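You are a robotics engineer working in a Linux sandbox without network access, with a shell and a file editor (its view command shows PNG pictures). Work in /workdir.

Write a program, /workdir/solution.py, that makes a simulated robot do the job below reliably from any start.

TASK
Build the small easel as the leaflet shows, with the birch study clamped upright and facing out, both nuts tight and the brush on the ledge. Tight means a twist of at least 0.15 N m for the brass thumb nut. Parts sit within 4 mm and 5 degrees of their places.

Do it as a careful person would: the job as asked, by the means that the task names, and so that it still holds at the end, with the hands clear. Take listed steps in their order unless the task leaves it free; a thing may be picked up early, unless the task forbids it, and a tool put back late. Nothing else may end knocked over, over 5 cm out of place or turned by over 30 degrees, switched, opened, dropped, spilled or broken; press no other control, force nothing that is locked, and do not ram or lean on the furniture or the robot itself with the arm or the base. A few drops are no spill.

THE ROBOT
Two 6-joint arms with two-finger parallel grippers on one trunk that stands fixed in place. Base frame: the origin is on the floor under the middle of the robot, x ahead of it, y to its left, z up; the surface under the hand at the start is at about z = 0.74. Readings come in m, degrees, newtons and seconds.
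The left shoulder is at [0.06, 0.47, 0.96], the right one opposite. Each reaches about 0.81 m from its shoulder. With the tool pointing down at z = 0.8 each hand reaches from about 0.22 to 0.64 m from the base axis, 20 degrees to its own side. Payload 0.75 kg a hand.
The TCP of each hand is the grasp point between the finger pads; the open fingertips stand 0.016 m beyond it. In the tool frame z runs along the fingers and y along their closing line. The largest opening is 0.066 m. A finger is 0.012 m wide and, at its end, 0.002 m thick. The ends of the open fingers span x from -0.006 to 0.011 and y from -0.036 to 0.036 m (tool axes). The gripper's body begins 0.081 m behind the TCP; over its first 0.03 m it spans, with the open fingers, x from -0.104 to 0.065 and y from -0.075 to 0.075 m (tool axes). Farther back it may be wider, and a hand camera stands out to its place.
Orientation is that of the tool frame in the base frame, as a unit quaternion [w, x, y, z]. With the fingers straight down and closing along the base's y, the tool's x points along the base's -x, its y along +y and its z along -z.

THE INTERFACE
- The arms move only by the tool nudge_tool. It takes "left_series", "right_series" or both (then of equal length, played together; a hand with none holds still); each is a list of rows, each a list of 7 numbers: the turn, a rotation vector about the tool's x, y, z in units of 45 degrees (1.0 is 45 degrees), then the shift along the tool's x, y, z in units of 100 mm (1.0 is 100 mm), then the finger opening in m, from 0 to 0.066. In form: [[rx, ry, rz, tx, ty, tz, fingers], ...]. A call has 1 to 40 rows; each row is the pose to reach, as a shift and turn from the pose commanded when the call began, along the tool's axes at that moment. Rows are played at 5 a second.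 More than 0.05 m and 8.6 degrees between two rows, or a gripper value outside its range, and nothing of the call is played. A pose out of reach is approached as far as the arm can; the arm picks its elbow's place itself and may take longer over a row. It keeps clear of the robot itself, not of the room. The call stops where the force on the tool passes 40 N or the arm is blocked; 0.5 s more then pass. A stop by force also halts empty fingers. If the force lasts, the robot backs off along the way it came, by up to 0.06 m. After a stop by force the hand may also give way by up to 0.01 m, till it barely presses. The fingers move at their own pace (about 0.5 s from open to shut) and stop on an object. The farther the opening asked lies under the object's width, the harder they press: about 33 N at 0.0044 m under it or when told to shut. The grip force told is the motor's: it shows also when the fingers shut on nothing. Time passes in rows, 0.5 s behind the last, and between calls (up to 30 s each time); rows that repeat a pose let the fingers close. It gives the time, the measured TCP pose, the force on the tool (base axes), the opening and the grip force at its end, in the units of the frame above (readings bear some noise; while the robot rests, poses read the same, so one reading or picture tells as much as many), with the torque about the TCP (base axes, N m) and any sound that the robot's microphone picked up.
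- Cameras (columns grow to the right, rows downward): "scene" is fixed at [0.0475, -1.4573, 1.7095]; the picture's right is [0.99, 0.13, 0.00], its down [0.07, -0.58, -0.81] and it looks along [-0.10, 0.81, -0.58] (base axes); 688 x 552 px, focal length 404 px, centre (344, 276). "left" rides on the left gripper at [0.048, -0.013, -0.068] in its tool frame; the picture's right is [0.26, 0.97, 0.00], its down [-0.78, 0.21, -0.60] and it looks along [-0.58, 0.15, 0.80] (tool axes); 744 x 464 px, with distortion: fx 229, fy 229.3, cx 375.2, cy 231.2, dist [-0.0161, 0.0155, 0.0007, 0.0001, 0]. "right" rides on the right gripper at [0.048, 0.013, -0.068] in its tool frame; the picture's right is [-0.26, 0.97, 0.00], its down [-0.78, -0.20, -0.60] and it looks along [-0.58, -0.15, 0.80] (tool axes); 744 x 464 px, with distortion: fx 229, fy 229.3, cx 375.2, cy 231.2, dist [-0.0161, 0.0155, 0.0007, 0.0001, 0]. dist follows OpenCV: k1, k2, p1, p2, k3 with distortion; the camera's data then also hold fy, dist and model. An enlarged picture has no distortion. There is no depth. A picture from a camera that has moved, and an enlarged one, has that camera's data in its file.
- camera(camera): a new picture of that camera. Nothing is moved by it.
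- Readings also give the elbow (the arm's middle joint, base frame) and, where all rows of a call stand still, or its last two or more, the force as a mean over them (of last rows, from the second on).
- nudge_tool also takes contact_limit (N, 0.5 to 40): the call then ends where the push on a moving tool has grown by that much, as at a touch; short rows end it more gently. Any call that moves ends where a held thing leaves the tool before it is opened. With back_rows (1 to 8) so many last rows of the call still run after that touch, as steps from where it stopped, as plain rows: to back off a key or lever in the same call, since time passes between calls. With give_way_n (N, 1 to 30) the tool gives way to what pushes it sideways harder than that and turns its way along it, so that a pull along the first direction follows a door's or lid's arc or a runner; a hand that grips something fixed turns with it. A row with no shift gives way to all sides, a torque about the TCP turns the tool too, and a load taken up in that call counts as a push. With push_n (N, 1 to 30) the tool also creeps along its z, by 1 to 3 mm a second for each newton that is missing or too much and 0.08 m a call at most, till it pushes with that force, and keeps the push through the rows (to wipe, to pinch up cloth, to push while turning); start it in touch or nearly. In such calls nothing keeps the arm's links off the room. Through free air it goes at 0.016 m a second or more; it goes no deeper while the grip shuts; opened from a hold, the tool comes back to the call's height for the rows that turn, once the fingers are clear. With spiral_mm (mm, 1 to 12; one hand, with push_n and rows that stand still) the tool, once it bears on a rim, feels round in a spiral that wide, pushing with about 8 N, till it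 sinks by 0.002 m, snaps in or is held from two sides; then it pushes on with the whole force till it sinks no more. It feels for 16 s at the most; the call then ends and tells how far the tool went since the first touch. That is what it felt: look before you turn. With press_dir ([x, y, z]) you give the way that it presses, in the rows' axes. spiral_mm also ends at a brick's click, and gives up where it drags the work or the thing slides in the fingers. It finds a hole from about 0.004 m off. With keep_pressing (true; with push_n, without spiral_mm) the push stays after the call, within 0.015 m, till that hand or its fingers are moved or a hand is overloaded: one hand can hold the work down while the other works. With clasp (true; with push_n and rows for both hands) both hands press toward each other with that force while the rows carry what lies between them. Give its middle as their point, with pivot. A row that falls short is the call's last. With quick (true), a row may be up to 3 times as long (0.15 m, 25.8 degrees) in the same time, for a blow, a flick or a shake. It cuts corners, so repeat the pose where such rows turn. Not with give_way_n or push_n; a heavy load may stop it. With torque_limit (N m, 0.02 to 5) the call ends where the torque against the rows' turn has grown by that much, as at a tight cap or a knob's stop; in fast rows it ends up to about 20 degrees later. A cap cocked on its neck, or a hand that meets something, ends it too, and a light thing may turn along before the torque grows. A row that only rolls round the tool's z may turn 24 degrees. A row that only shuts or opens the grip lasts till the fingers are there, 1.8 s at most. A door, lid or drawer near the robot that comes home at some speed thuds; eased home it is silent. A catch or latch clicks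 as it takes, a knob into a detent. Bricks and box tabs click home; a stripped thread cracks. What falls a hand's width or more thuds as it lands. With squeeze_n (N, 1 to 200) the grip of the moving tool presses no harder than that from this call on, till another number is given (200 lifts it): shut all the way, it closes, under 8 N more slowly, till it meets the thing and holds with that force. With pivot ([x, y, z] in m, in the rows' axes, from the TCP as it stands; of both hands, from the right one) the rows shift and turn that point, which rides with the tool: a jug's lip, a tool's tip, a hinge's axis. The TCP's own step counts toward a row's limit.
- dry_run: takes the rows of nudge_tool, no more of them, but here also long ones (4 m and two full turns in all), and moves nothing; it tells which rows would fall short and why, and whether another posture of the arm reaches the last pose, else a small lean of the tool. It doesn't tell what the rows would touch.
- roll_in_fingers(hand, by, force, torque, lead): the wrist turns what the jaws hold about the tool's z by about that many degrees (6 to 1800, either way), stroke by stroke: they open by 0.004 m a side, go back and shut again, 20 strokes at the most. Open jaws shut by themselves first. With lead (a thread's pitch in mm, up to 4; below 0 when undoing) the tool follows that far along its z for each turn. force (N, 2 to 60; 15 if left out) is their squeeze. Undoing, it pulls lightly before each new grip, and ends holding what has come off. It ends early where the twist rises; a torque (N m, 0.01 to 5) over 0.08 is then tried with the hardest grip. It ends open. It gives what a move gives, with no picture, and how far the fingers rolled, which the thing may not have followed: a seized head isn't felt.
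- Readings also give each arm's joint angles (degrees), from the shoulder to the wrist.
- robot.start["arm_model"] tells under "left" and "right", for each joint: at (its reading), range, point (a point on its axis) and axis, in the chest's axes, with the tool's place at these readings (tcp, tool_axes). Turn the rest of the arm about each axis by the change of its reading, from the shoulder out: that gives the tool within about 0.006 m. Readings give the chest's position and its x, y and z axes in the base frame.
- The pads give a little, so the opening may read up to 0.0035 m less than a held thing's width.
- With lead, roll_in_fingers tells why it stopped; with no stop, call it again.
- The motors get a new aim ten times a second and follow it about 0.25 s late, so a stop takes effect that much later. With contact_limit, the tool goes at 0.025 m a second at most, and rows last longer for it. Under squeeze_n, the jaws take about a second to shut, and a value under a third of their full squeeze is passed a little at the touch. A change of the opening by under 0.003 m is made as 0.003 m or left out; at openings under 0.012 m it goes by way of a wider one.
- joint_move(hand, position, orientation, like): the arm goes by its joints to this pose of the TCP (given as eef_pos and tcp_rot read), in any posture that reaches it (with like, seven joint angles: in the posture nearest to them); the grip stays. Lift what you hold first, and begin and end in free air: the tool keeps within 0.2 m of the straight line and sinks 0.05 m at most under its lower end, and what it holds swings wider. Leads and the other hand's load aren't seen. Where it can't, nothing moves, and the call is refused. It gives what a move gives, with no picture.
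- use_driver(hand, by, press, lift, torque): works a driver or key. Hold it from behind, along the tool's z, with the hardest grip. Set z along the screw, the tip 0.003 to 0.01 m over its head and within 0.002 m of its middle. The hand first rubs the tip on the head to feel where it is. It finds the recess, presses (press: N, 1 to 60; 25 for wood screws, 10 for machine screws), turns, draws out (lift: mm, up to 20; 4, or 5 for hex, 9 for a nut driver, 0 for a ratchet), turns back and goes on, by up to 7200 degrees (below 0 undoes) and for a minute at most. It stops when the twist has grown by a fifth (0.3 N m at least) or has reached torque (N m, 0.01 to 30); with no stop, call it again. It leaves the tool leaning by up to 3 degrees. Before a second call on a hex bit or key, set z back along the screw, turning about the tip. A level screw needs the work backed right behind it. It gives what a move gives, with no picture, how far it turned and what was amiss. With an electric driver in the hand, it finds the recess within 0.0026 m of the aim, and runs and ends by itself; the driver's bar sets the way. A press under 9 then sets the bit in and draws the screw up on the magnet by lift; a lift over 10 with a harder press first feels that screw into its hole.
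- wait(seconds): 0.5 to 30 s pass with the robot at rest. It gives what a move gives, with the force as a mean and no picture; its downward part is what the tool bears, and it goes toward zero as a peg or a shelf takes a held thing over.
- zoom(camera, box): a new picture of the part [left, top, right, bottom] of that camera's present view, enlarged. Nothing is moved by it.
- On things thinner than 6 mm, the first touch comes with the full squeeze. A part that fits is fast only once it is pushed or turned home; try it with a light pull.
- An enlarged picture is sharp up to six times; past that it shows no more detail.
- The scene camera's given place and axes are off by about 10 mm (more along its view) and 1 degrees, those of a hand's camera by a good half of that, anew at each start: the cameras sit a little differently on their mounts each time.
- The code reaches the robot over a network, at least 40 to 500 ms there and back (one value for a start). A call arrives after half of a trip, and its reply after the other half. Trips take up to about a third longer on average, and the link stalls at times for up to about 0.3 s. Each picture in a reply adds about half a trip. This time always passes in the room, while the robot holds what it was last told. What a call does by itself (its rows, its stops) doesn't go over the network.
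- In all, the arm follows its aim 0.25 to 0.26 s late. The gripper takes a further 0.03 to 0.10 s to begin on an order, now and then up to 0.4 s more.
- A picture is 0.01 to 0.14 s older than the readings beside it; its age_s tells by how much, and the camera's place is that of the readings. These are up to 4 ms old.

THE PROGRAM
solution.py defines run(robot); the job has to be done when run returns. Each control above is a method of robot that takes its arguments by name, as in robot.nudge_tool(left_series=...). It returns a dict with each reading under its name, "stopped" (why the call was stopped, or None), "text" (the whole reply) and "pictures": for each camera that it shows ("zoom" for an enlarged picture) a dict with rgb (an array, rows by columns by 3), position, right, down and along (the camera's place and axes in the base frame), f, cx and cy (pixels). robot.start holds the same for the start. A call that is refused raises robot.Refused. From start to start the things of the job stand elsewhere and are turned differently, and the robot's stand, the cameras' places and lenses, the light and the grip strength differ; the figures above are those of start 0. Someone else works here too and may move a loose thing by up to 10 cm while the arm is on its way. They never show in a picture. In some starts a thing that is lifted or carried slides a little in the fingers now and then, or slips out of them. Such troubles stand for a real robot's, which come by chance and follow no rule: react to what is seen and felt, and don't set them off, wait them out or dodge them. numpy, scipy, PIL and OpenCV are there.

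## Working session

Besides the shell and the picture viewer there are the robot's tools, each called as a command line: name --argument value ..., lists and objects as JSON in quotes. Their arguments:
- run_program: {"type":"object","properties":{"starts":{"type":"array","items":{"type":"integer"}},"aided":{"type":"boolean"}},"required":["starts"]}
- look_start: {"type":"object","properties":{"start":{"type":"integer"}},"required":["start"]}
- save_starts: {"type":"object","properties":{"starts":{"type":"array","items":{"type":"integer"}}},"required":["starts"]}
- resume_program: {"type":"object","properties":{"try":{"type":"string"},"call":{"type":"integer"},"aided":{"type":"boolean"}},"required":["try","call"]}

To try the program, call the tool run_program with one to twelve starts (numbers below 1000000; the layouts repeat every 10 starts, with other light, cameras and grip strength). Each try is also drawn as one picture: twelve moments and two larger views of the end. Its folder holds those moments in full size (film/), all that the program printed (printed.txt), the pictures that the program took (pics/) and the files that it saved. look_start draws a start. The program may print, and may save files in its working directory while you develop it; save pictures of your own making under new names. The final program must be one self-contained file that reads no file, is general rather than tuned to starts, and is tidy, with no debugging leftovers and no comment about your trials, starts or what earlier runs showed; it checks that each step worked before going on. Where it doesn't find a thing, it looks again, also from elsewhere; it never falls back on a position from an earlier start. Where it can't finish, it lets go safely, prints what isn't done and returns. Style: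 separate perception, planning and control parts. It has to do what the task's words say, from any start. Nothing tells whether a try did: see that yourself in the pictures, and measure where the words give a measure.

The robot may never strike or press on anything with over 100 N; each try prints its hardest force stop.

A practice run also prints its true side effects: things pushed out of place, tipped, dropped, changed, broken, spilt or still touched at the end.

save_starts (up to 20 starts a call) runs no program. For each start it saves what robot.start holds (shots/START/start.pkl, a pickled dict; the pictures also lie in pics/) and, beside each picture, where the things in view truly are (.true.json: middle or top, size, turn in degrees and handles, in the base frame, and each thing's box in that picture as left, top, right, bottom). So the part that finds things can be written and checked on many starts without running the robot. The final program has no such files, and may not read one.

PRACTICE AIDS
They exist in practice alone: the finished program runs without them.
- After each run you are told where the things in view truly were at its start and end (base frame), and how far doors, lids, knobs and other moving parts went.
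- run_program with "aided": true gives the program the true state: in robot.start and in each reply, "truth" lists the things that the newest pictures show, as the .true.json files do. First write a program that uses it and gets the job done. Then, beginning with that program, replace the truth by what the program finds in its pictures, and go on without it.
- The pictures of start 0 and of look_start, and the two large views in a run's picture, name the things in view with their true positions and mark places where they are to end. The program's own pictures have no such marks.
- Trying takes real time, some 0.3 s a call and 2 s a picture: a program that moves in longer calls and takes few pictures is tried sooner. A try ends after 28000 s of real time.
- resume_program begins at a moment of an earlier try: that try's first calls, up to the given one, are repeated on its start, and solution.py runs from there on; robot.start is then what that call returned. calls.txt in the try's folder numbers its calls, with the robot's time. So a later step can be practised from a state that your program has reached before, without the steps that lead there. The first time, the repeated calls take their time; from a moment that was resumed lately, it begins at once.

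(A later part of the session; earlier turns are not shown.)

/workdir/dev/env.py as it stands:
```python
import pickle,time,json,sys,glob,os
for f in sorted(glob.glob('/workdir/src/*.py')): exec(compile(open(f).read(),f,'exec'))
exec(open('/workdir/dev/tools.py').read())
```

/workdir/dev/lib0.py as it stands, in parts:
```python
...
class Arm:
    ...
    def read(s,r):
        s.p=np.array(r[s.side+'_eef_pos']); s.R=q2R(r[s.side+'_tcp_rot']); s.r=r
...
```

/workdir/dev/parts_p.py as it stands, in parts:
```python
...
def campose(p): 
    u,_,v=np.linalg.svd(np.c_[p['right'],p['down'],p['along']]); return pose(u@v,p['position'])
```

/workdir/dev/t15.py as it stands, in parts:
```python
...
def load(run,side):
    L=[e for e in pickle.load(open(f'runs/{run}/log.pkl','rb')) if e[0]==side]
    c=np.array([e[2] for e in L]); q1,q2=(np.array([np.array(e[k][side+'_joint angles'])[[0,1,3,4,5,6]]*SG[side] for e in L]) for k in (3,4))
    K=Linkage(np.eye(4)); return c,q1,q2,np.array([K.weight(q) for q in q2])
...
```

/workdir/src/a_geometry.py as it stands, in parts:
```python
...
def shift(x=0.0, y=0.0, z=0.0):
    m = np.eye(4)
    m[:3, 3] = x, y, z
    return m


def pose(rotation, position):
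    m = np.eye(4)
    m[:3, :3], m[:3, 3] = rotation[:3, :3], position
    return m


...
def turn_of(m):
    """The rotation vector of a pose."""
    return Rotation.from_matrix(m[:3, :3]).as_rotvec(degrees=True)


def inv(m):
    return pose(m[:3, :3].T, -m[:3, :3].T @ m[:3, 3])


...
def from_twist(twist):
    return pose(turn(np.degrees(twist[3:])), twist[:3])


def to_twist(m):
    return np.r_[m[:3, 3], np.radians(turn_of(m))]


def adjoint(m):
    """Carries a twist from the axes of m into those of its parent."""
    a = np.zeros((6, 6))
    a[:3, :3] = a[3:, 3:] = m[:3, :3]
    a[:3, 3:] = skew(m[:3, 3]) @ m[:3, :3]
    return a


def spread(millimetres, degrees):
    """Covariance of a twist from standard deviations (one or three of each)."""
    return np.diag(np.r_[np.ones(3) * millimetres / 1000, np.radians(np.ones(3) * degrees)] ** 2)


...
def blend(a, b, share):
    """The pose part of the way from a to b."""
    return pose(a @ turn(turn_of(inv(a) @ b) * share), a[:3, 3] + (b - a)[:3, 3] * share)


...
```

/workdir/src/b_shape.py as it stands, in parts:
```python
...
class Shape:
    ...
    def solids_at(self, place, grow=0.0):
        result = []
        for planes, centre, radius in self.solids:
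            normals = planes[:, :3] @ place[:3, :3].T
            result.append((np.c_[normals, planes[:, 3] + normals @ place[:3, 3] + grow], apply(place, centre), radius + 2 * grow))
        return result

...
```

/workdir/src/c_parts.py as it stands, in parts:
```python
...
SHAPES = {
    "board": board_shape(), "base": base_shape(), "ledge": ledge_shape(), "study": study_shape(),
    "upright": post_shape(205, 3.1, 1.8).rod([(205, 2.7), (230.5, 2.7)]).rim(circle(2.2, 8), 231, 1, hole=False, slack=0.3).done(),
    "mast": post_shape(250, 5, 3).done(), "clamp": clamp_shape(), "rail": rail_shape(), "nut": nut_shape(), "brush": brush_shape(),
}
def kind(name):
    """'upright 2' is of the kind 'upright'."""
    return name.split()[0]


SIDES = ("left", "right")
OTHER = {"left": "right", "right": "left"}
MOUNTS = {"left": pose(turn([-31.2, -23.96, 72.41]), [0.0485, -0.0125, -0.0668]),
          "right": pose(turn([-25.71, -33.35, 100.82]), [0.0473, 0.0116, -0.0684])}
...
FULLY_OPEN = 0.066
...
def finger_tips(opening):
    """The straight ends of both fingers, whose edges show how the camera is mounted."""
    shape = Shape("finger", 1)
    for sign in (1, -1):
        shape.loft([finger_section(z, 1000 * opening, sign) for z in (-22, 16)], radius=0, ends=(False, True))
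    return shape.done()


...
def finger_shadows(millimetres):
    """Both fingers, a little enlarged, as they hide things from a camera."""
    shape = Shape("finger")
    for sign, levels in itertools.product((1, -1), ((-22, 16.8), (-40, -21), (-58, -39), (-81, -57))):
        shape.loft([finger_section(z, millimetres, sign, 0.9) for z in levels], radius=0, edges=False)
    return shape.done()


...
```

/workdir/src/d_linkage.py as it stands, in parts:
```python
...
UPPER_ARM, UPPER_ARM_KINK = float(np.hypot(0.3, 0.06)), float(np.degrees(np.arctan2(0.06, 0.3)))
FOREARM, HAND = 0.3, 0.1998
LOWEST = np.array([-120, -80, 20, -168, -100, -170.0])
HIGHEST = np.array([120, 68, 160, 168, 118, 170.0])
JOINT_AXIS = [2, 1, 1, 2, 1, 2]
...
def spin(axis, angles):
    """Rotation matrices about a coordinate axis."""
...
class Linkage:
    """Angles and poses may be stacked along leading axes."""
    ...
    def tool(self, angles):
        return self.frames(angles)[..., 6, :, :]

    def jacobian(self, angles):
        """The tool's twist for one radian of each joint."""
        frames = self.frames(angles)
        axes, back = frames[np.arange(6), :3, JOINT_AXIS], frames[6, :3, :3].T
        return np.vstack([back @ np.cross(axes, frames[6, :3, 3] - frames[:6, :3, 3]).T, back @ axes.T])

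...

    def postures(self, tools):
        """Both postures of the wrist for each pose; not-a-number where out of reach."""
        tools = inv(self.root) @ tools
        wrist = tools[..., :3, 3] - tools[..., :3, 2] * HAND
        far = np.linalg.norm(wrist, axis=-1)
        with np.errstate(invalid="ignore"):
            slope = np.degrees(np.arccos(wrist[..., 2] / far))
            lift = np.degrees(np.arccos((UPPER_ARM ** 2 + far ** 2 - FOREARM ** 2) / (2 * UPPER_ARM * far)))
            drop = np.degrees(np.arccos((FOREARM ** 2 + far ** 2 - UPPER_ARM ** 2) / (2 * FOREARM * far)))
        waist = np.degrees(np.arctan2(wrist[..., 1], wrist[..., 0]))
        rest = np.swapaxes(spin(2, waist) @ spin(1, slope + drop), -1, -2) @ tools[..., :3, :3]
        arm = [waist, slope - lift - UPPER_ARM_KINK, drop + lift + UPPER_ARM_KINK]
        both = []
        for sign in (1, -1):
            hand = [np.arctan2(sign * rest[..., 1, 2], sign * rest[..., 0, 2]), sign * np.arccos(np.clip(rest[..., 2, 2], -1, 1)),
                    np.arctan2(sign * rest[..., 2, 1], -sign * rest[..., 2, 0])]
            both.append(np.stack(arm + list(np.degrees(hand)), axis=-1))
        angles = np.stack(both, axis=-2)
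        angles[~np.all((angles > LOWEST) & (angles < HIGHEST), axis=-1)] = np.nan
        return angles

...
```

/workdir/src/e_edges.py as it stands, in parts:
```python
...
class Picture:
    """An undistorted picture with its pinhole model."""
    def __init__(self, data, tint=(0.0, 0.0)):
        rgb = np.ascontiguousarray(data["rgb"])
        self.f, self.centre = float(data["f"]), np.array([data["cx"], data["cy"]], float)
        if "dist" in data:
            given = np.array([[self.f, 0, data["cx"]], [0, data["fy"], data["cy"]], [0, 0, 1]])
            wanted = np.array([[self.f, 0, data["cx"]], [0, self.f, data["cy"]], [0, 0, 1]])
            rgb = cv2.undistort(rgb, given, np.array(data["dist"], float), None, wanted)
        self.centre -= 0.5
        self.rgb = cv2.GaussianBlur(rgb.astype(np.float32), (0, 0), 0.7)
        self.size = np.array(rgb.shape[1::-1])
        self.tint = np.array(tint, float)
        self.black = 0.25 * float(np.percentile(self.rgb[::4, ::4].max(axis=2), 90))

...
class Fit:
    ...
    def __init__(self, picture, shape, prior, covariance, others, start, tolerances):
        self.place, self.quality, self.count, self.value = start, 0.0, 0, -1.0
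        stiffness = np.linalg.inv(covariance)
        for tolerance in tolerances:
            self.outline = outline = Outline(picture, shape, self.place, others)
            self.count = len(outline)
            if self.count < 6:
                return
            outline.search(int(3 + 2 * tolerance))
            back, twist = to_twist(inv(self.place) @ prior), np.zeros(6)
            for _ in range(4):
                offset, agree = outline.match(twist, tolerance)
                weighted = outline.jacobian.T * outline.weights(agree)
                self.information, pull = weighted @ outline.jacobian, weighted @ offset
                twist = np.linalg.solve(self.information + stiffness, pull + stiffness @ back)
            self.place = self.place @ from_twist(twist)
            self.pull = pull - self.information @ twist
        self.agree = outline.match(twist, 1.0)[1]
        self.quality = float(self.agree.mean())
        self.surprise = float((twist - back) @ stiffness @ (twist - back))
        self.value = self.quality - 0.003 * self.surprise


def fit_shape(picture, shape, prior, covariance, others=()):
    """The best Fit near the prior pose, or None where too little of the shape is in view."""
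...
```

View /workdir/pics/m.png

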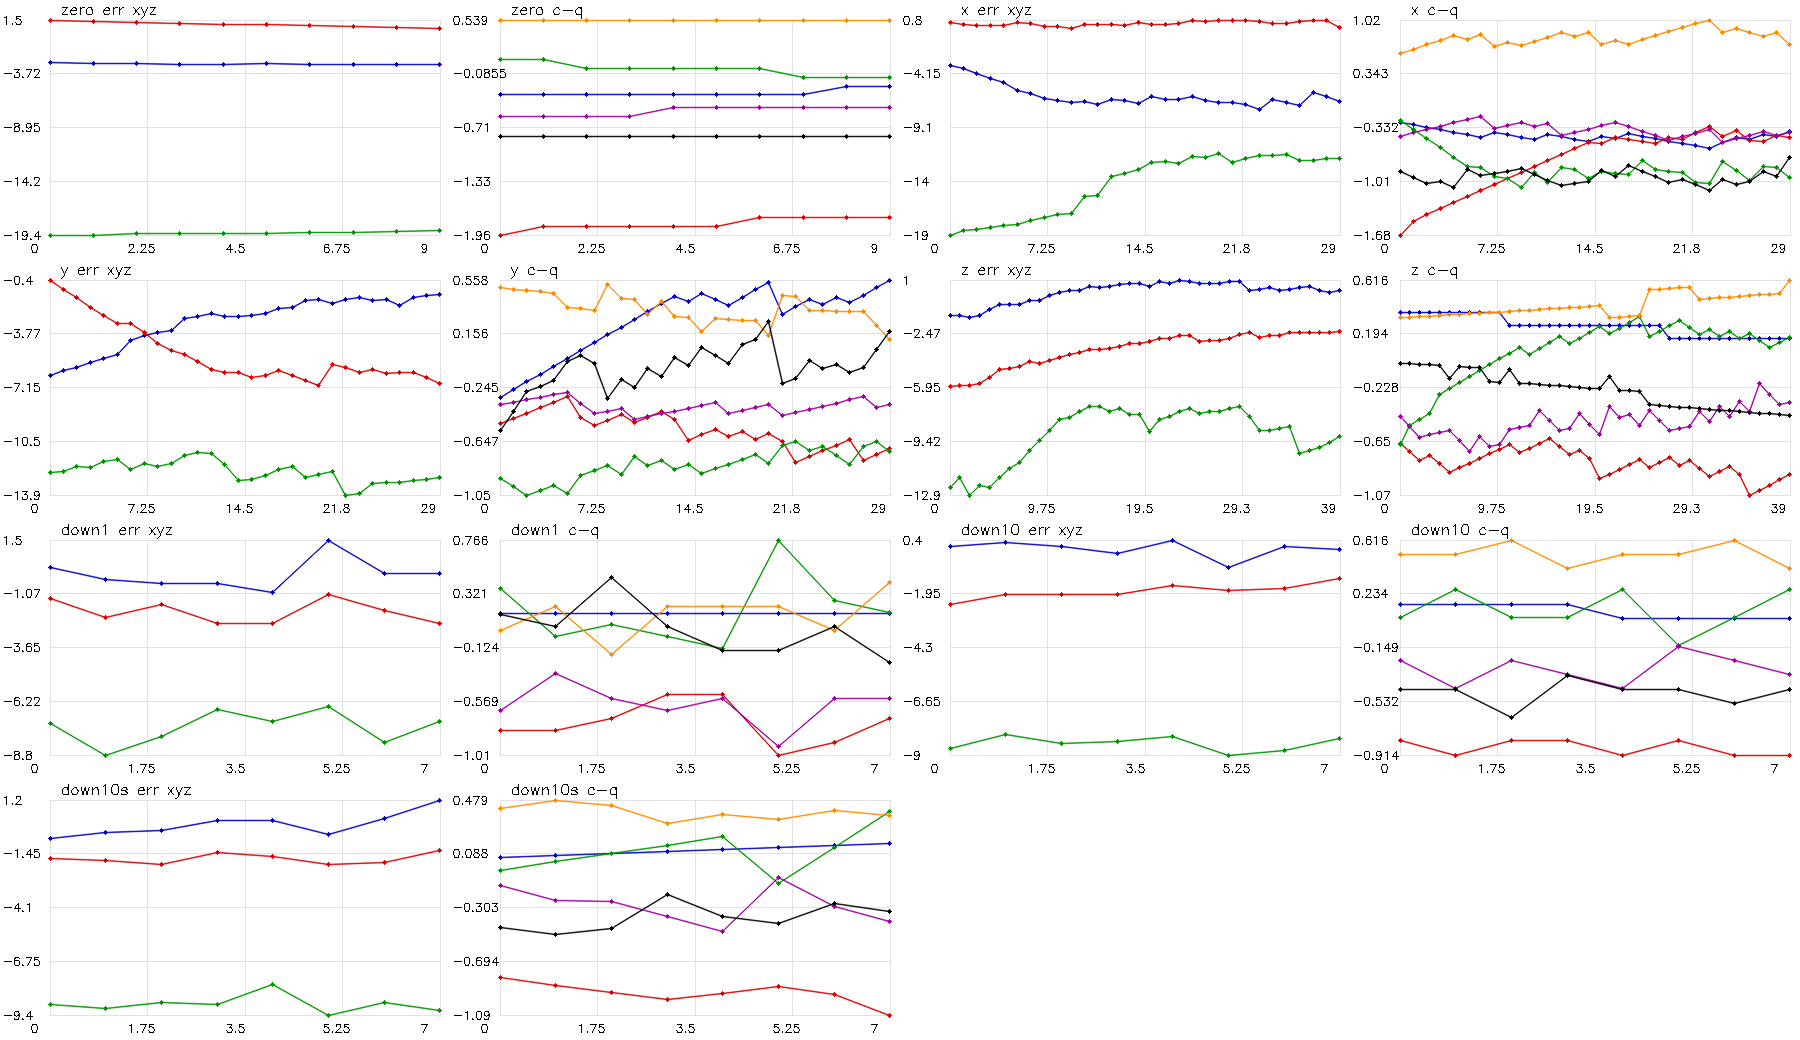

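```bash
cd /workdir
python - <<'E'
s=open('/workdir/src/d_linkage.py').read()
a=s.index('    def postures(self, tools):')
s=s[:a]+'''    def solve(self, tools):
        """The angles that give each pose; not-a-number where it is out of reach."""
        tools = inv(self.root) @ tools
        wrist = tools[..., :3, 3] - tools[..., :3, 2] * HAND
        far = np.linalg.norm(wrist, axis=-1)
        with np.errstate(invalid="ignore"):
            slope = np.degrees(np.arccos(wrist[..., 2] / far))
            lift = np.degrees(np.arccos((UPPER_ARM ** 2 + far ** 2 - FOREARM ** 2) / (2 * UPPER_ARM * far)))
            drop = np.degrees(np.arccos((FOREARM ** 2 + far ** 2 - UPPER_ARM ** 2) / (2 * FOREARM * far)))
        waist = np.degrees(np.arctan2(wrist[..., 1], wrist[..., 0]))
        rest = np.swapaxes(spin(2, waist) @ spin(1, slope + drop), -1, -2) @ tools[..., :3, :3]
        hand = [np.arctan2(rest[..., 1, 2], rest[..., 0, 2]), np.arccos(np.clip(rest[..., 2, 2], -1, 1)),
                np.arctan2(rest[..., 2, 1], -rest[..., 2, 0])]
        angles = np.stack([waist, slope - lift - UPPER_ARM_KINK, drop + lift + UPPER_ARM_KINK, *np.degrees(hand)], axis=-1)
        return np.where(np.all((angles > LOWEST) & (angles < HIGHEST), axis=-1, keepdims=True), angles, np.nan)


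ARM = Linkage(np.eye(4))


def strain(angles):
    """A cost that grows towards the joints' limits and is infinite out of reach."""
    room = np.minimum(angles - LOWEST, HIGHEST - angles) / [20, 15, 25, 30, 20, 25]
    return np.nan_to_num((np.clip(1 - room, 0, 1) ** 2).sum(axis=-1), nan=np.inf)


'''
s=s.replace("LOWEST = np.array([-120, -80, 20, -168, -100, -170.0])\nHIGHEST = np.array([120, 68, 160, 168, 118, 170.0])","LOWEST = np.array([-110, -70, 22, -167, 12, -168.0])\nHIGHEST = np.array([110, 66, 150, 167, 116, 168.0])")
open('/workdir/src/d_linkage.py','w').write(s)

s=open('/workdir/src/a_geometry.py').read()
s=s.replace('''def inv(m):
    return pose(m[:3, :3].T, -m[:3, :3].T @ m[:3, 3])
''','''def inv(m):
    return np.linalg.inv(m)
''')
s=s.replace('''def spread(''','''def poses(rotations, positions):
    """A stack of poses."""
    m = np.tile(np.eye(4), (len(rotations), 1, 1))
    m[:, :3, :3], m[:, :3, 3] = rotations, positions
    return m


def spread(''')
open('/workdir/src/a_geometry.py','w').write(s)

s=open('/workdir/src/e_edges.py').read()
a=s.index('        rgb = np.ascontiguousarray(data["rgb"])'); b=s.index('        self.size = ')
s=s[:a]+'''        self.f, self.centre = float(data["f"]), np.array([data["cx"], data["cy"]], float) - 0.5
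        self.rgb = cv2.GaussianBlur(np.ascontiguousarray(data["rgb"], np.float32), (0, 0), 0.7)
'''+s[b:]
s=s.replace("np.array(rgb.shape[1::-1])","np.array(self.rgb.shape[1::-1])")
s=s.replace('''        self.quality = float(self.agree.mean())
''','''        self.quality = float(np.average(self.agree, weights=np.bincount(outline.edge)[outline.edge] ** -0.4))
''')
open('/workdir/src/e_edges.py','w').write(s)
E
cat > src/f_tracker.py <<'E'
# ============================================================================
# PERCEPTION 2: keeping track of the parts and of the arms' own errors
# ============================================================================

JOINT_ERROR = np.array([0.8, 0.8, 0.8, 2.0, 1.5, 2.0])
WOBBLE = spread(0.35, 0.08)
FIT_FLOOR = spread(0.12, 0.07)


class Tracker:
    """A Kalman filter over a tree of poses. Each arm is a chain of root, joints, tool (named by its side)
    and camera. A part hangs on the room, on the base or on the tool that holds it."""

    def __init__(self, chest):
        self.parent, self.local, self.slot, self.lever = {}, {}, {}, {}
        self.covariance = np.zeros((0, 0))
        self.readings = {side: np.zeros(6) for side in SIDES}
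        self.offsets = {side: np.zeros(6) for side in SIDES}
        self.opening = {side: FULLY_OPEN for side in SIDES}
        self.add("trunk", "room", shift(*chest), spread((0.1, 0.1, 8), 0.05))
        for side in SIDES:
            self.add(side + " root", "trunk", SHOULDERS[side], spread(3, 0.25))
            self.add(side + " joints", side + " root", np.eye(4), np.diag(np.radians(JOINT_ERROR) ** 2))
            self.add(side, side + " joints", np.eye(4), WOBBLE)
            self.add(side + " camera", side, MOUNTS[side], spread((3.5, 3.5, 6), 0.6))

    def add(self, name, parent, local, covariance):
        """Enters a pose, and forgets what was known of it."""
        if name not in self.slot:
            self.slot[name] = slice(len(self.covariance), len(self.covariance) + 6)
            self.covariance = np.pad(self.covariance, (0, 6))
        slot = self.slot[name]
        self.covariance[slot], self.covariance[:, slot] = 0, 0
        self.covariance[slot, slot] = covariance
        self.parent[name], self.local[name] = parent, local

    def forget(self, name):
        self.parent.pop(name, None)

    def knows(self, name):
        return name in self.parent

    def parts(self):
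        return [name for name in self.parent if kind(name) in SHAPES]

    def children(self, parent):
        return [name for name in self.parts() if self.parent[name] == parent]

    def held(self, side):
        return next(iter(self.children(side)), None)

    def place(self, name):
        return np.eye(4) if name == "room" else self.place(self.parent[name]) @ self.local[name]

    def angles(self, side):
        """The true joint angles."""
        return self.readings[side] + self.offsets[side]

    def linkage(self, side):
        return Linkage(self.place(side + " root"))

    def slope(self, name):
        """The twist of a pose for each error in the filter."""
        if name == "room":
            return np.zeros((6, len(self.covariance)))
        slope = adjoint(inv(self.local[name])) @ self.slope(self.parent[name])
        slope[:, self.slot[name]] += self.lever.get(name, np.eye(6))
        return slope

    def between(self, frame, name):
        """The pose of name in the axes of frame, and its slope."""
        relative = inv(self.place(frame)) @ self.place(name)
        return relative, self.slope(name) - adjoint(inv(relative)) @ self.slope(frame)

    def belief(self, frame, name):
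        """The pose of name in the axes of frame, and its covariance."""
        relative, slope = self.between(frame, name)
        return relative, slope @ self.covariance @ slope.T

    def attach(self, name, parent):
        self.local[name], slope = self.between(parent, name)
        change = np.eye(len(self.covariance))
        change[self.slot[name]] = slope
        self.parent[name], self.covariance = parent, change @ self.covariance @ change.T

    def loosen(self, name, covariance):
        self.covariance[self.slot[name], self.slot[name]] += covariance

    def moved(self, side, readings):
        """Takes new joint readings. The tool's small unexplained error fades as the arm moves on."""
        keep, slot = np.exp(-np.abs(readings - self.readings[side]).max() / 40), self.slot[side]
        self.covariance[slot] *= keep
        self.covariance[:, slot] *= keep
        self.loosen(side, (1 - keep ** 2) * WOBBLE)
        self.local[side], self.readings[side] = blend(np.eye(4), self.local[side], keep), readings
        self.bend(side)

    def bend(self, side):
        self.local[side + " joints"], self.lever[side + " joints"] = ARM.tool(self.angles(side)), ARM.jacobian(self.angles(side))

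    def step(self, change):
        for name in self.parent:
            if name in self.lever:
                self.offsets[kind(name)] += np.degrees(change[self.slot[name]])
                self.bend(kind(name))
            else:
                self.local[name] = self.local[name] @ from_twist(change[self.slot[name]])

    def correct(self, frame, name, place, information, pull=np.zeros(6)):
        """Takes a measurement of name in the axes of frame. Its cost for a twist t
        from place is t @ information @ t / 2 - pull @ t."""
        total = np.zeros(len(self.covariance))
        for _ in range(3):
            relative, slope = self.between(frame, name)
            miss = to_twist(inv(place) @ relative) - slope @ total
            gain = self.covariance @ slope.T @ np.linalg.inv(np.eye(6) + information @ slope @ self.covariance @ slope.T)
            change = gain @ (pull - information @ miss) - total
            self.step(change)
            total += change
        self.covariance = self.covariance - gain @ information @ slope @ self.covariance
        self.covariance = (self.covariance + self.covariance.T) / 2

    def take(self, frame, name, fit):
        """Takes a Fit, trusting it no further than FIT_FLOOR."""
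        soften = np.linalg.inv(np.eye(6) + fit.information @ FIT_FLOOR)
        self.correct(frame, name, fit.place, soften @ fit.information, soften @ fit.pull)

    def assume(self, frame, name, place, covariance, axes=np.eye(4)):
        """Takes it that name lies at place, within a covariance given in axes (a pose in those of name)."""
        back = adjoint(inv(axes))
        self.correct(frame, name, place, back.T @ np.linalg.inv(covariance) @ back)


E
python - <<'E'
s=open('/workdir/src/c_parts.py').read()
s=s.replace('MOUNTS = {','SHOULDERS = {"left": shift(0.06, 0.47, 0), "right": shift(0.06, -0.47, 0)}\nMOUNTS = {')
open('/workdir/src/c_parts.py','w').write(s)
E
cat > dev/t19.py <<'E'
exec(open('dev/env.py').read())
for run,b in (('009_start10',(.507,-.12)),('009_start15',(.457,-.12))):
    L=[e for e in pickle.load(open(f'runs/{run}/log.pkl','rb')) if e[0]=='pic']
    T=Tracker([0,0,.96]); T.add('base','room',shift(*b,.751),spread((5,5,.1),(.02,.02,1))); n={s:0 for s in SIDES}
    for _,side,tag,p,M,q,w,_ in L:
        T.moved(side,q); pic=Picture(p); cam=side+' camera'; t=time.time()
        if tag=='fing':
            f=fit_shape(pic,finger_tips(w),*T.belief(cam,side)); T.take(cam,side,f); print(side,'fingers %.2f'%f.quality,to_twist(inv(MOUNTS[side])@T.local[cam])*U); continue
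        pr,cov=T.belief(cam,'base'); f=fit_shape(pic,SHAPES['base'],pr,cov,finger_shadows(66).solids_at(inv(T.local[cam])))
        n[side]+=1
        if n[side]<7 or f.quality<.6: print(side,tag,'q %.2f n %d surprise %.1f doubt %.1f'%(f.quality,f.count,f.surprise,f.doubt),to_twist(inv(pr)@f.place)*U,'%.2fs'%(time.time()-t))
        if f.quality>.5: T.take(cam,'base',f)
    print(T.offsets,[to_twist(inv(SHOULDERS[s])@T.local[s+' root'])*U for s in SIDES])
E
python dev/t19.py
```

```text
left fingers 0.99 [-5.17 -0.73 -8.91 -0.27 -0.25  0.16]
left fingers 0.99 [-5.09 -0.76 -8.92 -0.29 -0.29  0.13]
left cal q 0.79 n 821 surprise 0.8 doubt 54.8 [ 1.6  -2.43  5.05 -0.92  1.13  1.02] 0.18s
left cal q 0.80 n 1003 surprise 0.9 doubt 5.5 [-0.79  0.01  0.39 -0.06 -0.06 -0.08] 0.14s
left cal q 0.80 n 924 surprise 2.3 doubt 4.7 [ 1.6  -0.62  1.25 -0.36 -0.17  0.16] 0.09s
left cal q 0.80 n 997 surprise 4.1 doubt 1.0 [ 0.28 -0.7   0.49 -0.12 -0.03  0.01] 0.02s
left cal q 0.82 n 1042 surprise 1.3 doubt 1.4 [ 0.4  -0.32  0.41 -0.04 -0.02 -0.01] 0.04s
left back q 0.79 n 1042 surprise 57.0 doubt 0.5 [-0.87  0.7  -1.11  0.09  0.08 -0.06] 0.02s
right fingers 0.98 [ 1.95 -8.12 -0.55  0.16  0.04 -0.08]
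right fingers 0.92 [ 1.99 -8.22 -0.49  0.1  -0.   -0.08]
right cal q 0.74 n 978 surprise 2.2 doubt 39.8 [-3.25 -1.97 -2.86 -0.33  1.68 -0.36] 0.19s
right cal q 0.74 n 1124 surprise 0.8 doubt 9.0 [ 0.21 -1.88 -1.25 -0.11  0.07 -0.2 ] 0.16s
right cal q 0.73 n 1013 surprise 2.0 doubt 4.4 [ 1.35 -1.62 -0.54 -0.06 -0.04 -0.28] 0.09s
right cal q 0.77 n 1020 surprise 3.8 doubt 2.7 [-1.27  1.31 -0.2   0.1   0.09  0.14] 0.07s
right cal q 0.74 n 1068 surprise 2.9 doubt 1.7 [ 0.59  0.31  0.09 -0.04 -0.15 -0.01] 0.04s
right back q 0.74 n 1065 surprise 7.6 doubt 0.4 [ 0.27  0.13  0.32  0.01 -0.07 -0.01] 0.02s
{'left': array([-0.13,  0.05,  0.04,  1.36, -0.17,  0.51]), 'right': array([ 0.16, -0.25, -0.17,  0.4 , -1.36, -1.03])} [array([ 0.03, -0.28,  1.05,  0.11, -0.  , -0.01]), array([-1.41, -0.55, -0.83, -0.11,  0.29,  0.02])]
left fingers 0.96 [ -1.08  -0.96 -10.97   0.48   0.04  -0.17]
left fingers 0.92 [ -0.96  -0.85 -10.91   0.55  -0.    -0.18]
left cal q 0.77 n 1003 surprise 1.6 doubt 48.1 [  3.12   4.13 -11.47   1.35  -0.26   0.36] 0.20s
left cal q 0.76 n 1200 surprise 1.8 doubt 11.6 [-6.68  2.32 -1.94  0.38  0.38 -0.24] 0.17s
left cal q 0.79 n 934 surprise 2.5 doubt 3.2 [ 0.88  1.81 -0.65  0.27 -0.08  0.13] 0.09s
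left cal q 0.73 n 959 surprise 3.0 doubt 1.8 [ 0.85 -0.16  0.5  -0.08 -0.08  0.1 ] 0.04s
left cal q 0.75 n 673 surprise 2.9 doubt 2.3 [ 0.26 -0.32 -0.07 -0.07  0.04  0.17] 0.03s
left back q 0.77 n 688 surprise 22.8 doubt 0.6 [-0.7   0.57 -0.52  0.06  0.06 -0.05] 0.02s
right fingers 0.95 [-0.59 -3.17  8.73  0.21 -0.13  0.32]
right fingers 0.94 [-0.66 -3.16  8.78  0.21 -0.11  0.34]
right cal q 0.75 n 1032 surprise 1.6 doubt 41.1 [ 7.85  5.69  6.04  1.09  1.01 -2.62] 0.19s
right cal q 0.84 n 815 surprise 6.7 doubt 6.0 [-0.03 -0.5  -0.46 -0.26 -0.07  0.21] 0.12s
right cal q 0.74 n 962 surprise 3.7 doubt 2.7 [ 1.6   0.47  1.24  0.19 -0.1  -0.11] 0.04s
right cal q 0.75 n 1092 surprise 15.3 doubt 2.5 [ 3.41  0.09  3.31  0.31 -0.32 -0.24] 0.10s
right cal q 0.73 n 1053 surprise 28.4 doubt 1.3 [-2.28  1.46 -0.89  0.17  0.22  0.25] 0.07s
right back q 0.72 n 1025 surprise 18.5 doubt 0.5 [-0.53 -0.07 -0.67  0.03  0.08  0.  ] 0.02s
{'left': array([ 0.32, -0.43, -0.08, -1.63,  0.16,  1.4 ]), 'right': array([ 0.15, -0.85,  0.54, -1.15,  0.18, -1.97])} [array([0.27, 0.8 , 0.22, 0.  , 0.46, 0.03]), array([-0.11, -0.06, -0.42, -0.19,  0.5 ,  0.02])]
```

```bash
cd /workdir && cat > dev/t20.py <<'E'
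exec(open('dev/env.py').read())
for run in ('009_start10',):
    L=[e for e in pickle.load(open(f'runs/{run}/log.pkl','rb')) if e[0]=='pic']
    for _,side,tag,p,M,q,w,_ in L[:20]:
        X=inv(M)@campose(p); print(side,tag,X[:3,3]*1e3,turn_of(X),'world diff',(campose(p)-M@pose(np.eye(4),[.0485,-.0125,-.068]))[:3,3]*1e3,q)
print(open('runs/009_start10/pics/004_zoom.json').read() if os.path.exists('runs/009_start10/pics/004_zoom.json') else sorted(os.listdir('runs/009_start10/pics'))[:10])
E
python dev/t20.py
```

```text
left fing [ 47.19 -13.67 -66.68] [-31.17 -24.06  72.4 ] world diff [ 1.3  -1.18 -1.32] [-11.9 -21.3 117.6  -0.6  83.8 -11.9]
left fing [ 47.27 -13.8  -66.55] [-31.13 -24.05  72.35] world diff [ 1.23 -1.32 -1.44] [-11.7 -21.3 117.6  -0.8  83.8 -11.7]
left cal [ 46.92 -13.44 -66.25] [-31.16 -24.04  72.34] world diff [ 1.15 -1.58 -1.62] [-25.7  25.   73.3 -25.4  86.1 -22.6]
left cal [ 46.07 -12.62 -65.91] [-31.17 -24.13  72.51] world diff [ 2.24 -1.62 -1.63] [-18.6  34.2  67.1 -48.4  73.8  -8.7]
left cal [ 47.76 -12.93 -66.47] [-31.08 -23.92  72.48] world diff [ 0.33 -0.68 -1.58] [ -30.8   26.1   85.   -58.1   47.2 -109.1]
left cal [ 47.42 -13.12 -65.76] [-31.18 -23.94  72.35] world diff [-0.02 -0.92 -2.4 ] [ -29.2   26.1   85.3  -55.3   55.2 -120.2]
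left cal [ 47.88 -12.92 -66.28] [-31.03 -23.98  72.52] world diff [ 0.38 -0.66 -1.71] [ -31.8   18.    85.4  -42.2   54.5 -118.5]
left back [ 47.82 -12.71 -66.17] [-31.15 -23.99  72.51] world diff [ 0.22 -0.74 -1.8 ] [ -31.9   16.8   86.1  -41.7   54.1 -117.8]
left back [ 47.65 -12.67 -66.34] [-31.05 -23.95  72.49] world diff [ 0.09 -0.51 -1.8 ] [ -32.3   18.1   85.1  -42.    54.6 -118.1]
left cal [ 47.74 -12.31 -66.43] [-31.06 -23.96  72.41] world diff [-0.58 -0.48 -1.58] [ -28.8   25.4   75.5  -24.5   62.6 -164. ]
left cal [ 47.83 -13.06 -66.42] [-30.91 -23.9   72.41] world diff [ 0.28 -0.85 -1.56] [ -45.3   16.1   92.3  -49.1   21.8 -170.2]
left cal [ 47.94 -12.06 -66.38] [-31.03 -24.04  72.54] world diff [ 0.14 -0.66 -1.63] [ -53.5   16.   103.1    2.5   18.8 -169.4]
left cal [ 48.55 -12.65 -66.6 ] [-31.18 -24.05  72.4 ] world diff [ 1.   -0.42 -0.89] [ -61.3   16.    81.    34.4   51.2 -159.1]
left cal [ 47.57 -12.6  -66.01] [-31.13 -23.91  72.49] world diff [ 0.07 -0.94 -1.99] [ -61.3   12.3   88.   -20.4   32.1 -169.4]
left back [ 47.71 -12.55 -65.96] [-31.19 -24.04  72.47] world diff [ 0.15 -1.09 -1.89] [ -60.9   11.    88.6  -19.7   31.8 -169.7]
left back [ 47.47 -12.78 -66.29] [-31.14 -23.95  72.58] world diff [ 0.14 -0.6  -1.92] [ -61.4   12.3   87.9  -19.9   32.2 -170.3]
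left cal [ 47.56 -11.95 -65.82] [-31.06 -23.98  72.39] world diff [ 0.11 -0.85 -2.29] [ -38.9   26.9   84.9  -17.6   27.8 -148.9]
left cal [ 47.69 -12.25 -65.97] [-31.21 -23.93  72.45] world diff [ 1.12 -0.63 -1.78] [-39.4  15.5  86.1 -22.7  29.7 -96.4]
left cal [ 47.45 -12.6  -66.53] [-31.   -24.    72.41] world diff [-0.19 -0.26 -1.78] [ -38.2   20.6   83.1  -19.8   41.3 -169.8]
left cal [ 47.9  -12.47 -66.3 ] [-31.14 -23.8   72.33] world diff [-0.39 -1.04 -1.43] [ -40.9   22.1   73.4  -39.3   53.9 -170.1]
['000_left.json', '000_left.png', '000_right.json', '000_right.png', '000_scene.json', '000_scene.png', '005_zoom.json', '005_zoom.png', '007_zoom.json', '007_zoom.png']
```

```bash
cd /workdir && cat > dev/t19.py <<'E'
exec(open('dev/env.py').read())
def refine(side,M,q):
    K=Linkage(shift(0,0,.96)@SHOULDERS[side]); J=K.jacobian(q); W=np.linalg.inv(spread(.06,.05))
    return q+np.degrees(np.linalg.solve(J.T@W@J+np.eye(6)/np.radians(.04)**2,J.T@W@to_twist(inv(K.tool(q))@M)))
for run,b in (('009_start10',(.507,-.12)),('009_start15',(.457,-.12))):
    L=[e for e in pickle.load(open(f'runs/{run}/log.pkl','rb')) if e[0]=='pic']
    T=Tracker([0,0,.96]); T.add('base','room',shift(*b,.751),spread((5,5,.1),(.02,.02,1))); S=[]; prev=None
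    for _,side,tag,p,M,q,w,_ in L:
        q=refine(side,M,q); T.moved(side,q); pic=Picture(p); cam=side+' camera'; t=time.time()
        if tag=='fing':
            f=fit_shape(pic,finger_tips(w),*T.belief(cam,side)); T.take(cam,side,f); continue
        pr,cov=T.belief(cam,'base'); f=fit_shape(pic,SHAPES['base'],pr,cov+spread(.5,.1),finger_shadows(66).solids_at(inv(T.local[cam])))
        tool=T.place('base')@inv(f.place)@inv(T.local[cam]); e=to_twist(inv(T.place(side+' joints'))@tool); dq=np.degrees(np.linalg.solve(ARM.jacobian(q),e))
        if tag=='back': print(side,'read dq',q-prev[0],'true-read change',dq-prev[1],(e-prev[2])*U)
        S.append(e*U)
        if f.quality>.5: T.take(cam,'base',f)
        tool=T.place('base')@inv(f.place)@inv(T.local[cam]); e=to_twist(inv(T.place(side+' joints'))@tool); prev=(q,np.degrees(np.linalg.solve(ARM.jacobian(q),e)),e)
    S=np.array(S); print('innov',S[8:30].std(0),S[38:].std(0))
E
python dev/t19.py
```

```text
left read dq [-0.1  -1.24  0.62  0.47 -0.47  0.71] true-read change [-0.03 -0.07  0.15 -0.03 -0.09  0.06] [-0.25  0.37  0.1   0.01  0.01  0.02]
left read dq [-0.4   1.32 -1.   -0.3   0.55 -0.31] true-read change [ 0.03 -0.01  0.07 -0.04 -0.01  0.07] [-0.42 -0.02  0.07 -0.02 -0.01 -0.01]
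left read dq [ 0.37 -1.32  0.62  0.7  -0.33 -0.29] true-read change [ 0.02  0.02 -0.04 -0.04  0.03  0.05] [ 0.18 -0.11 -0.   -0.01  0.    0.01]
left read dq [-0.5   1.28 -0.74 -0.2   0.42 -0.62] true-read change [ 0.03 -0.05  0.06 -0.03 -0.01  0.1 ] [-0.1  -0.23 -0.23  0.01  0.01  0.05]
left read dq [-0.05 -1.36  0.86  0.01 -0.2   0.51] true-read change [-0.04  0.03 -0.07  0.1   0.01 -0.18] [ 0.23  0.22  0.08  0.02  0.01 -0.05]
left read dq [-0.52  1.4  -1.04  0.6   0.49 -1.1 ] true-read change [ 0.02 -0.03  0.04 -0.02 -0.    0.09] [-0.03 -0.17 -0.2   0.01  0.01  0.05]
left read dq [ 0.19 -0.02  0.27 -0.11 -0.4   0.59] true-read change [ 0.   -0.02  0.01  0.08 -0.01 -0.03] [-0.11 -0.02 -0.13  0.   -0.05  0.03]
left read dq [-0.42  1.29 -0.52 -0.28  0.24 -0.5 ] true-read change [-0.02 -0.01  0.03  0.02 -0.03 -0.03] [-0.02  0.14  0.06 -0.   -0.03 -0.02]
right read dq [ 0.48  0.03 -0.1  -0.1   0.28  0.01] true-read change [ 0.02  0.    0.02  0.01  0.   -0.02] [ 0.21  0.05  0.08 -0.    0.03 -0.03]
right read dq [-0.35  0.99 -1.   -0.4   0.4  -0.41] true-read change [ 0.   -0.01 -0.02  0.08 -0.    0.03] [ 0.02  0.23 -0.12 -0.06  0.02  0.08]
right read dq [ 0.31 -1.45  1.41  0.38 -1.14  0.7 ] true-read change [-0.03 -1.08  2.36  0.3  -1.09  0.49] [ 0.43  0.12  1.3   0.03  0.02 -0.2 ]
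right read dq [-0.19  0.18  1.9  -0.2  -0.4   0.01] true-read change [ 0.01  1.28 -2.68 -0.35  1.21 -0.69] [-0.66 -0.15 -0.96 -0.02  0.01  0.11]
right read dq [ 0.44  0.28 -0.87 -0.25  0.56 -0.11] true-read change [-0.   -0.16  0.27  0.1  -0.08  0.15] [ 0.1  -0.14 -0.06 -0.04  0.03  0.03]
right read dq [-0.31  1.48 -0.22 -0.18  0.01 -0.46] true-read change [ 0.    0.1  -0.14 -0.03  0.   -0.11] [-0.03  0.33  0.09 -0.02 -0.03 -0.07]
right read dq [-0.35 -1.71  0.3   0.38 -0.17  0.11] true-read change [-0.01 -0.81  1.56  0.11 -0.64  0.33] [ 1.    0.53  0.22  0.    0.06 -0.02]
right read dq [-0.09  1.85 -0.94 -0.51  0.19 -0.27] true-read change [ 0.02  0.44 -0.83 -0.13  0.41 -0.21] [-0.32 -0.17 -0.07 -0.02  0.07 -0.01]
innov [0.31 0.43 0.16 0.07 0.04 0.05] [0.33 0.21 0.29 0.05 0.05 0.06]
left read dq [-0.27 -1.8   1.58  0.19 -0.6   0.79] true-read change [-0.02  0.01 -0.04  0.   -0.04 -0.08] [-0.31  0.12  0.05 -0.04 -0.03 -0.06]
left read dq [-0.4   1.57 -1.41  0.1   0.44 -1.09] true-read change [-0.   -0.03  0.07 -0.04 -0.05  0.07] [ 0.13 -0.16  0.02 -0.   -0.01  0.03]
left read dq [-0.25  1.06 -1.7   0.39  0.96  0.28] true-read change [ 0.01 -0.17  0.33  0.02 -0.16 -0.06] [ 0.2  -0.11 -0.06 -0.01  0.01 -0.01]
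left read dq [-0.29  0.64  1.2  -0.38 -0.95 -0.65] true-read change [ 0.03 -0.14  0.3  -0.01 -0.17  0.02] [ 0.22 -0.14  0.17 -0.01 -0.01  0.04]
left read dq [-0.18  0.01 -0.22  0.32 -0.01 -0.37] true-read change [-0.05  0.12 -0.23  0.02 -0.05 -0.16] [ 0.68 -0.33  0.4   0.09  0.07 -0.06]
left read dq [-0.45  1.51 -0.75 -0.17 -0.04 -0.81] true-read change [ 0.04 -0.31  0.67 -0.07 -0.22  0.3 ] [-1.06  0.63 -0.2  -0.05 -0.04  0.06]
left read dq [-0.1   0.72 -2.11  0.59  0.88  0.05] true-read change [-0.02 -0.03 -0.01  0.02  0.03 -0.01] [ 0.1   0.27 -0.27  0.02 -0.01  0.02]
left read dq [-0.1   1.87 -1.38 -0.48  0.77 -0.75] true-read change [ 0.01  0.02 -0.03 -0.01  0.05 -0.  ] [-0.2   0.01 -0.03 -0.03 -0.02 -0.01]
right read dq [-0.25 -0.82  1.16  0.34  0.01  0.46] true-read change [-0.04 -0.01  0.01 -0.02 -0.02 -0.04] [-0.23 -0.03 -0.12 -0.03 -0.04 -0.02]
right read dq [-0.52  0.9  -1.03 -0.37  0.27 -0.78] true-read change [ 0.05 -0.05 -0.01 -0.01 -0.    0.05] [ 0.34  0.05 -0.01  0.   -0.01 -0.03]
right read dq [ 0.36 -0.84  1.28  1.21 -0.2  -0.31] true-read change [-0.04  0.11 -0.14 -0.3  -0.   -0.08] [-0.15  0.56  0.2   0.01 -0.15 -0.31]
right read dq [-0.65  0.93 -1.28 -1.18  0.32  0.33] true-read change [ 0.01 -0.05  0.03 -0.1  -0.01  0.1 ] [-0.23 -0.18 -0.13  0.   -0.06  0.01]
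right read dq [0.32 0.19 0.04 0.62 0.22 0.13] true-read change [-0.02 -0.02 -0.02 -0.08 -0.01  0.13] [-0.15  0.12 -0.16 -0.01 -0.05  0.07]
right read dq [-0.37  0.89 -0.89 -0.43 -0.09 -0.43] true-read change [ 0.09 -0.04  0.09  0.07 -0.05 -0.03] [ 0.43 -0.46  0.26  0.02  0.03 -0.01]
right read dq [ 0.12  0.    1.07 -0.18 -0.45  0.41] true-read change [ 0.14 -0.08 -0.04 -0.19  0.09  0.27] [ 0.1   0.5  -0.3   0.01  0.04 -0.02]
right read dq [-0.34  0.78 -1.09 -0.11  0.14 -0.31] true-read change [-0.06  0.01  0.04  0.14 -0.02 -0.1 ] [ 0.09 -0.09  0.08 -0.04 -0.01  0.08]
innov [0.42 0.46 0.41 0.05 0.05 0.05] [0.21 0.24 0.24 0.04 0.07 0.08]
```

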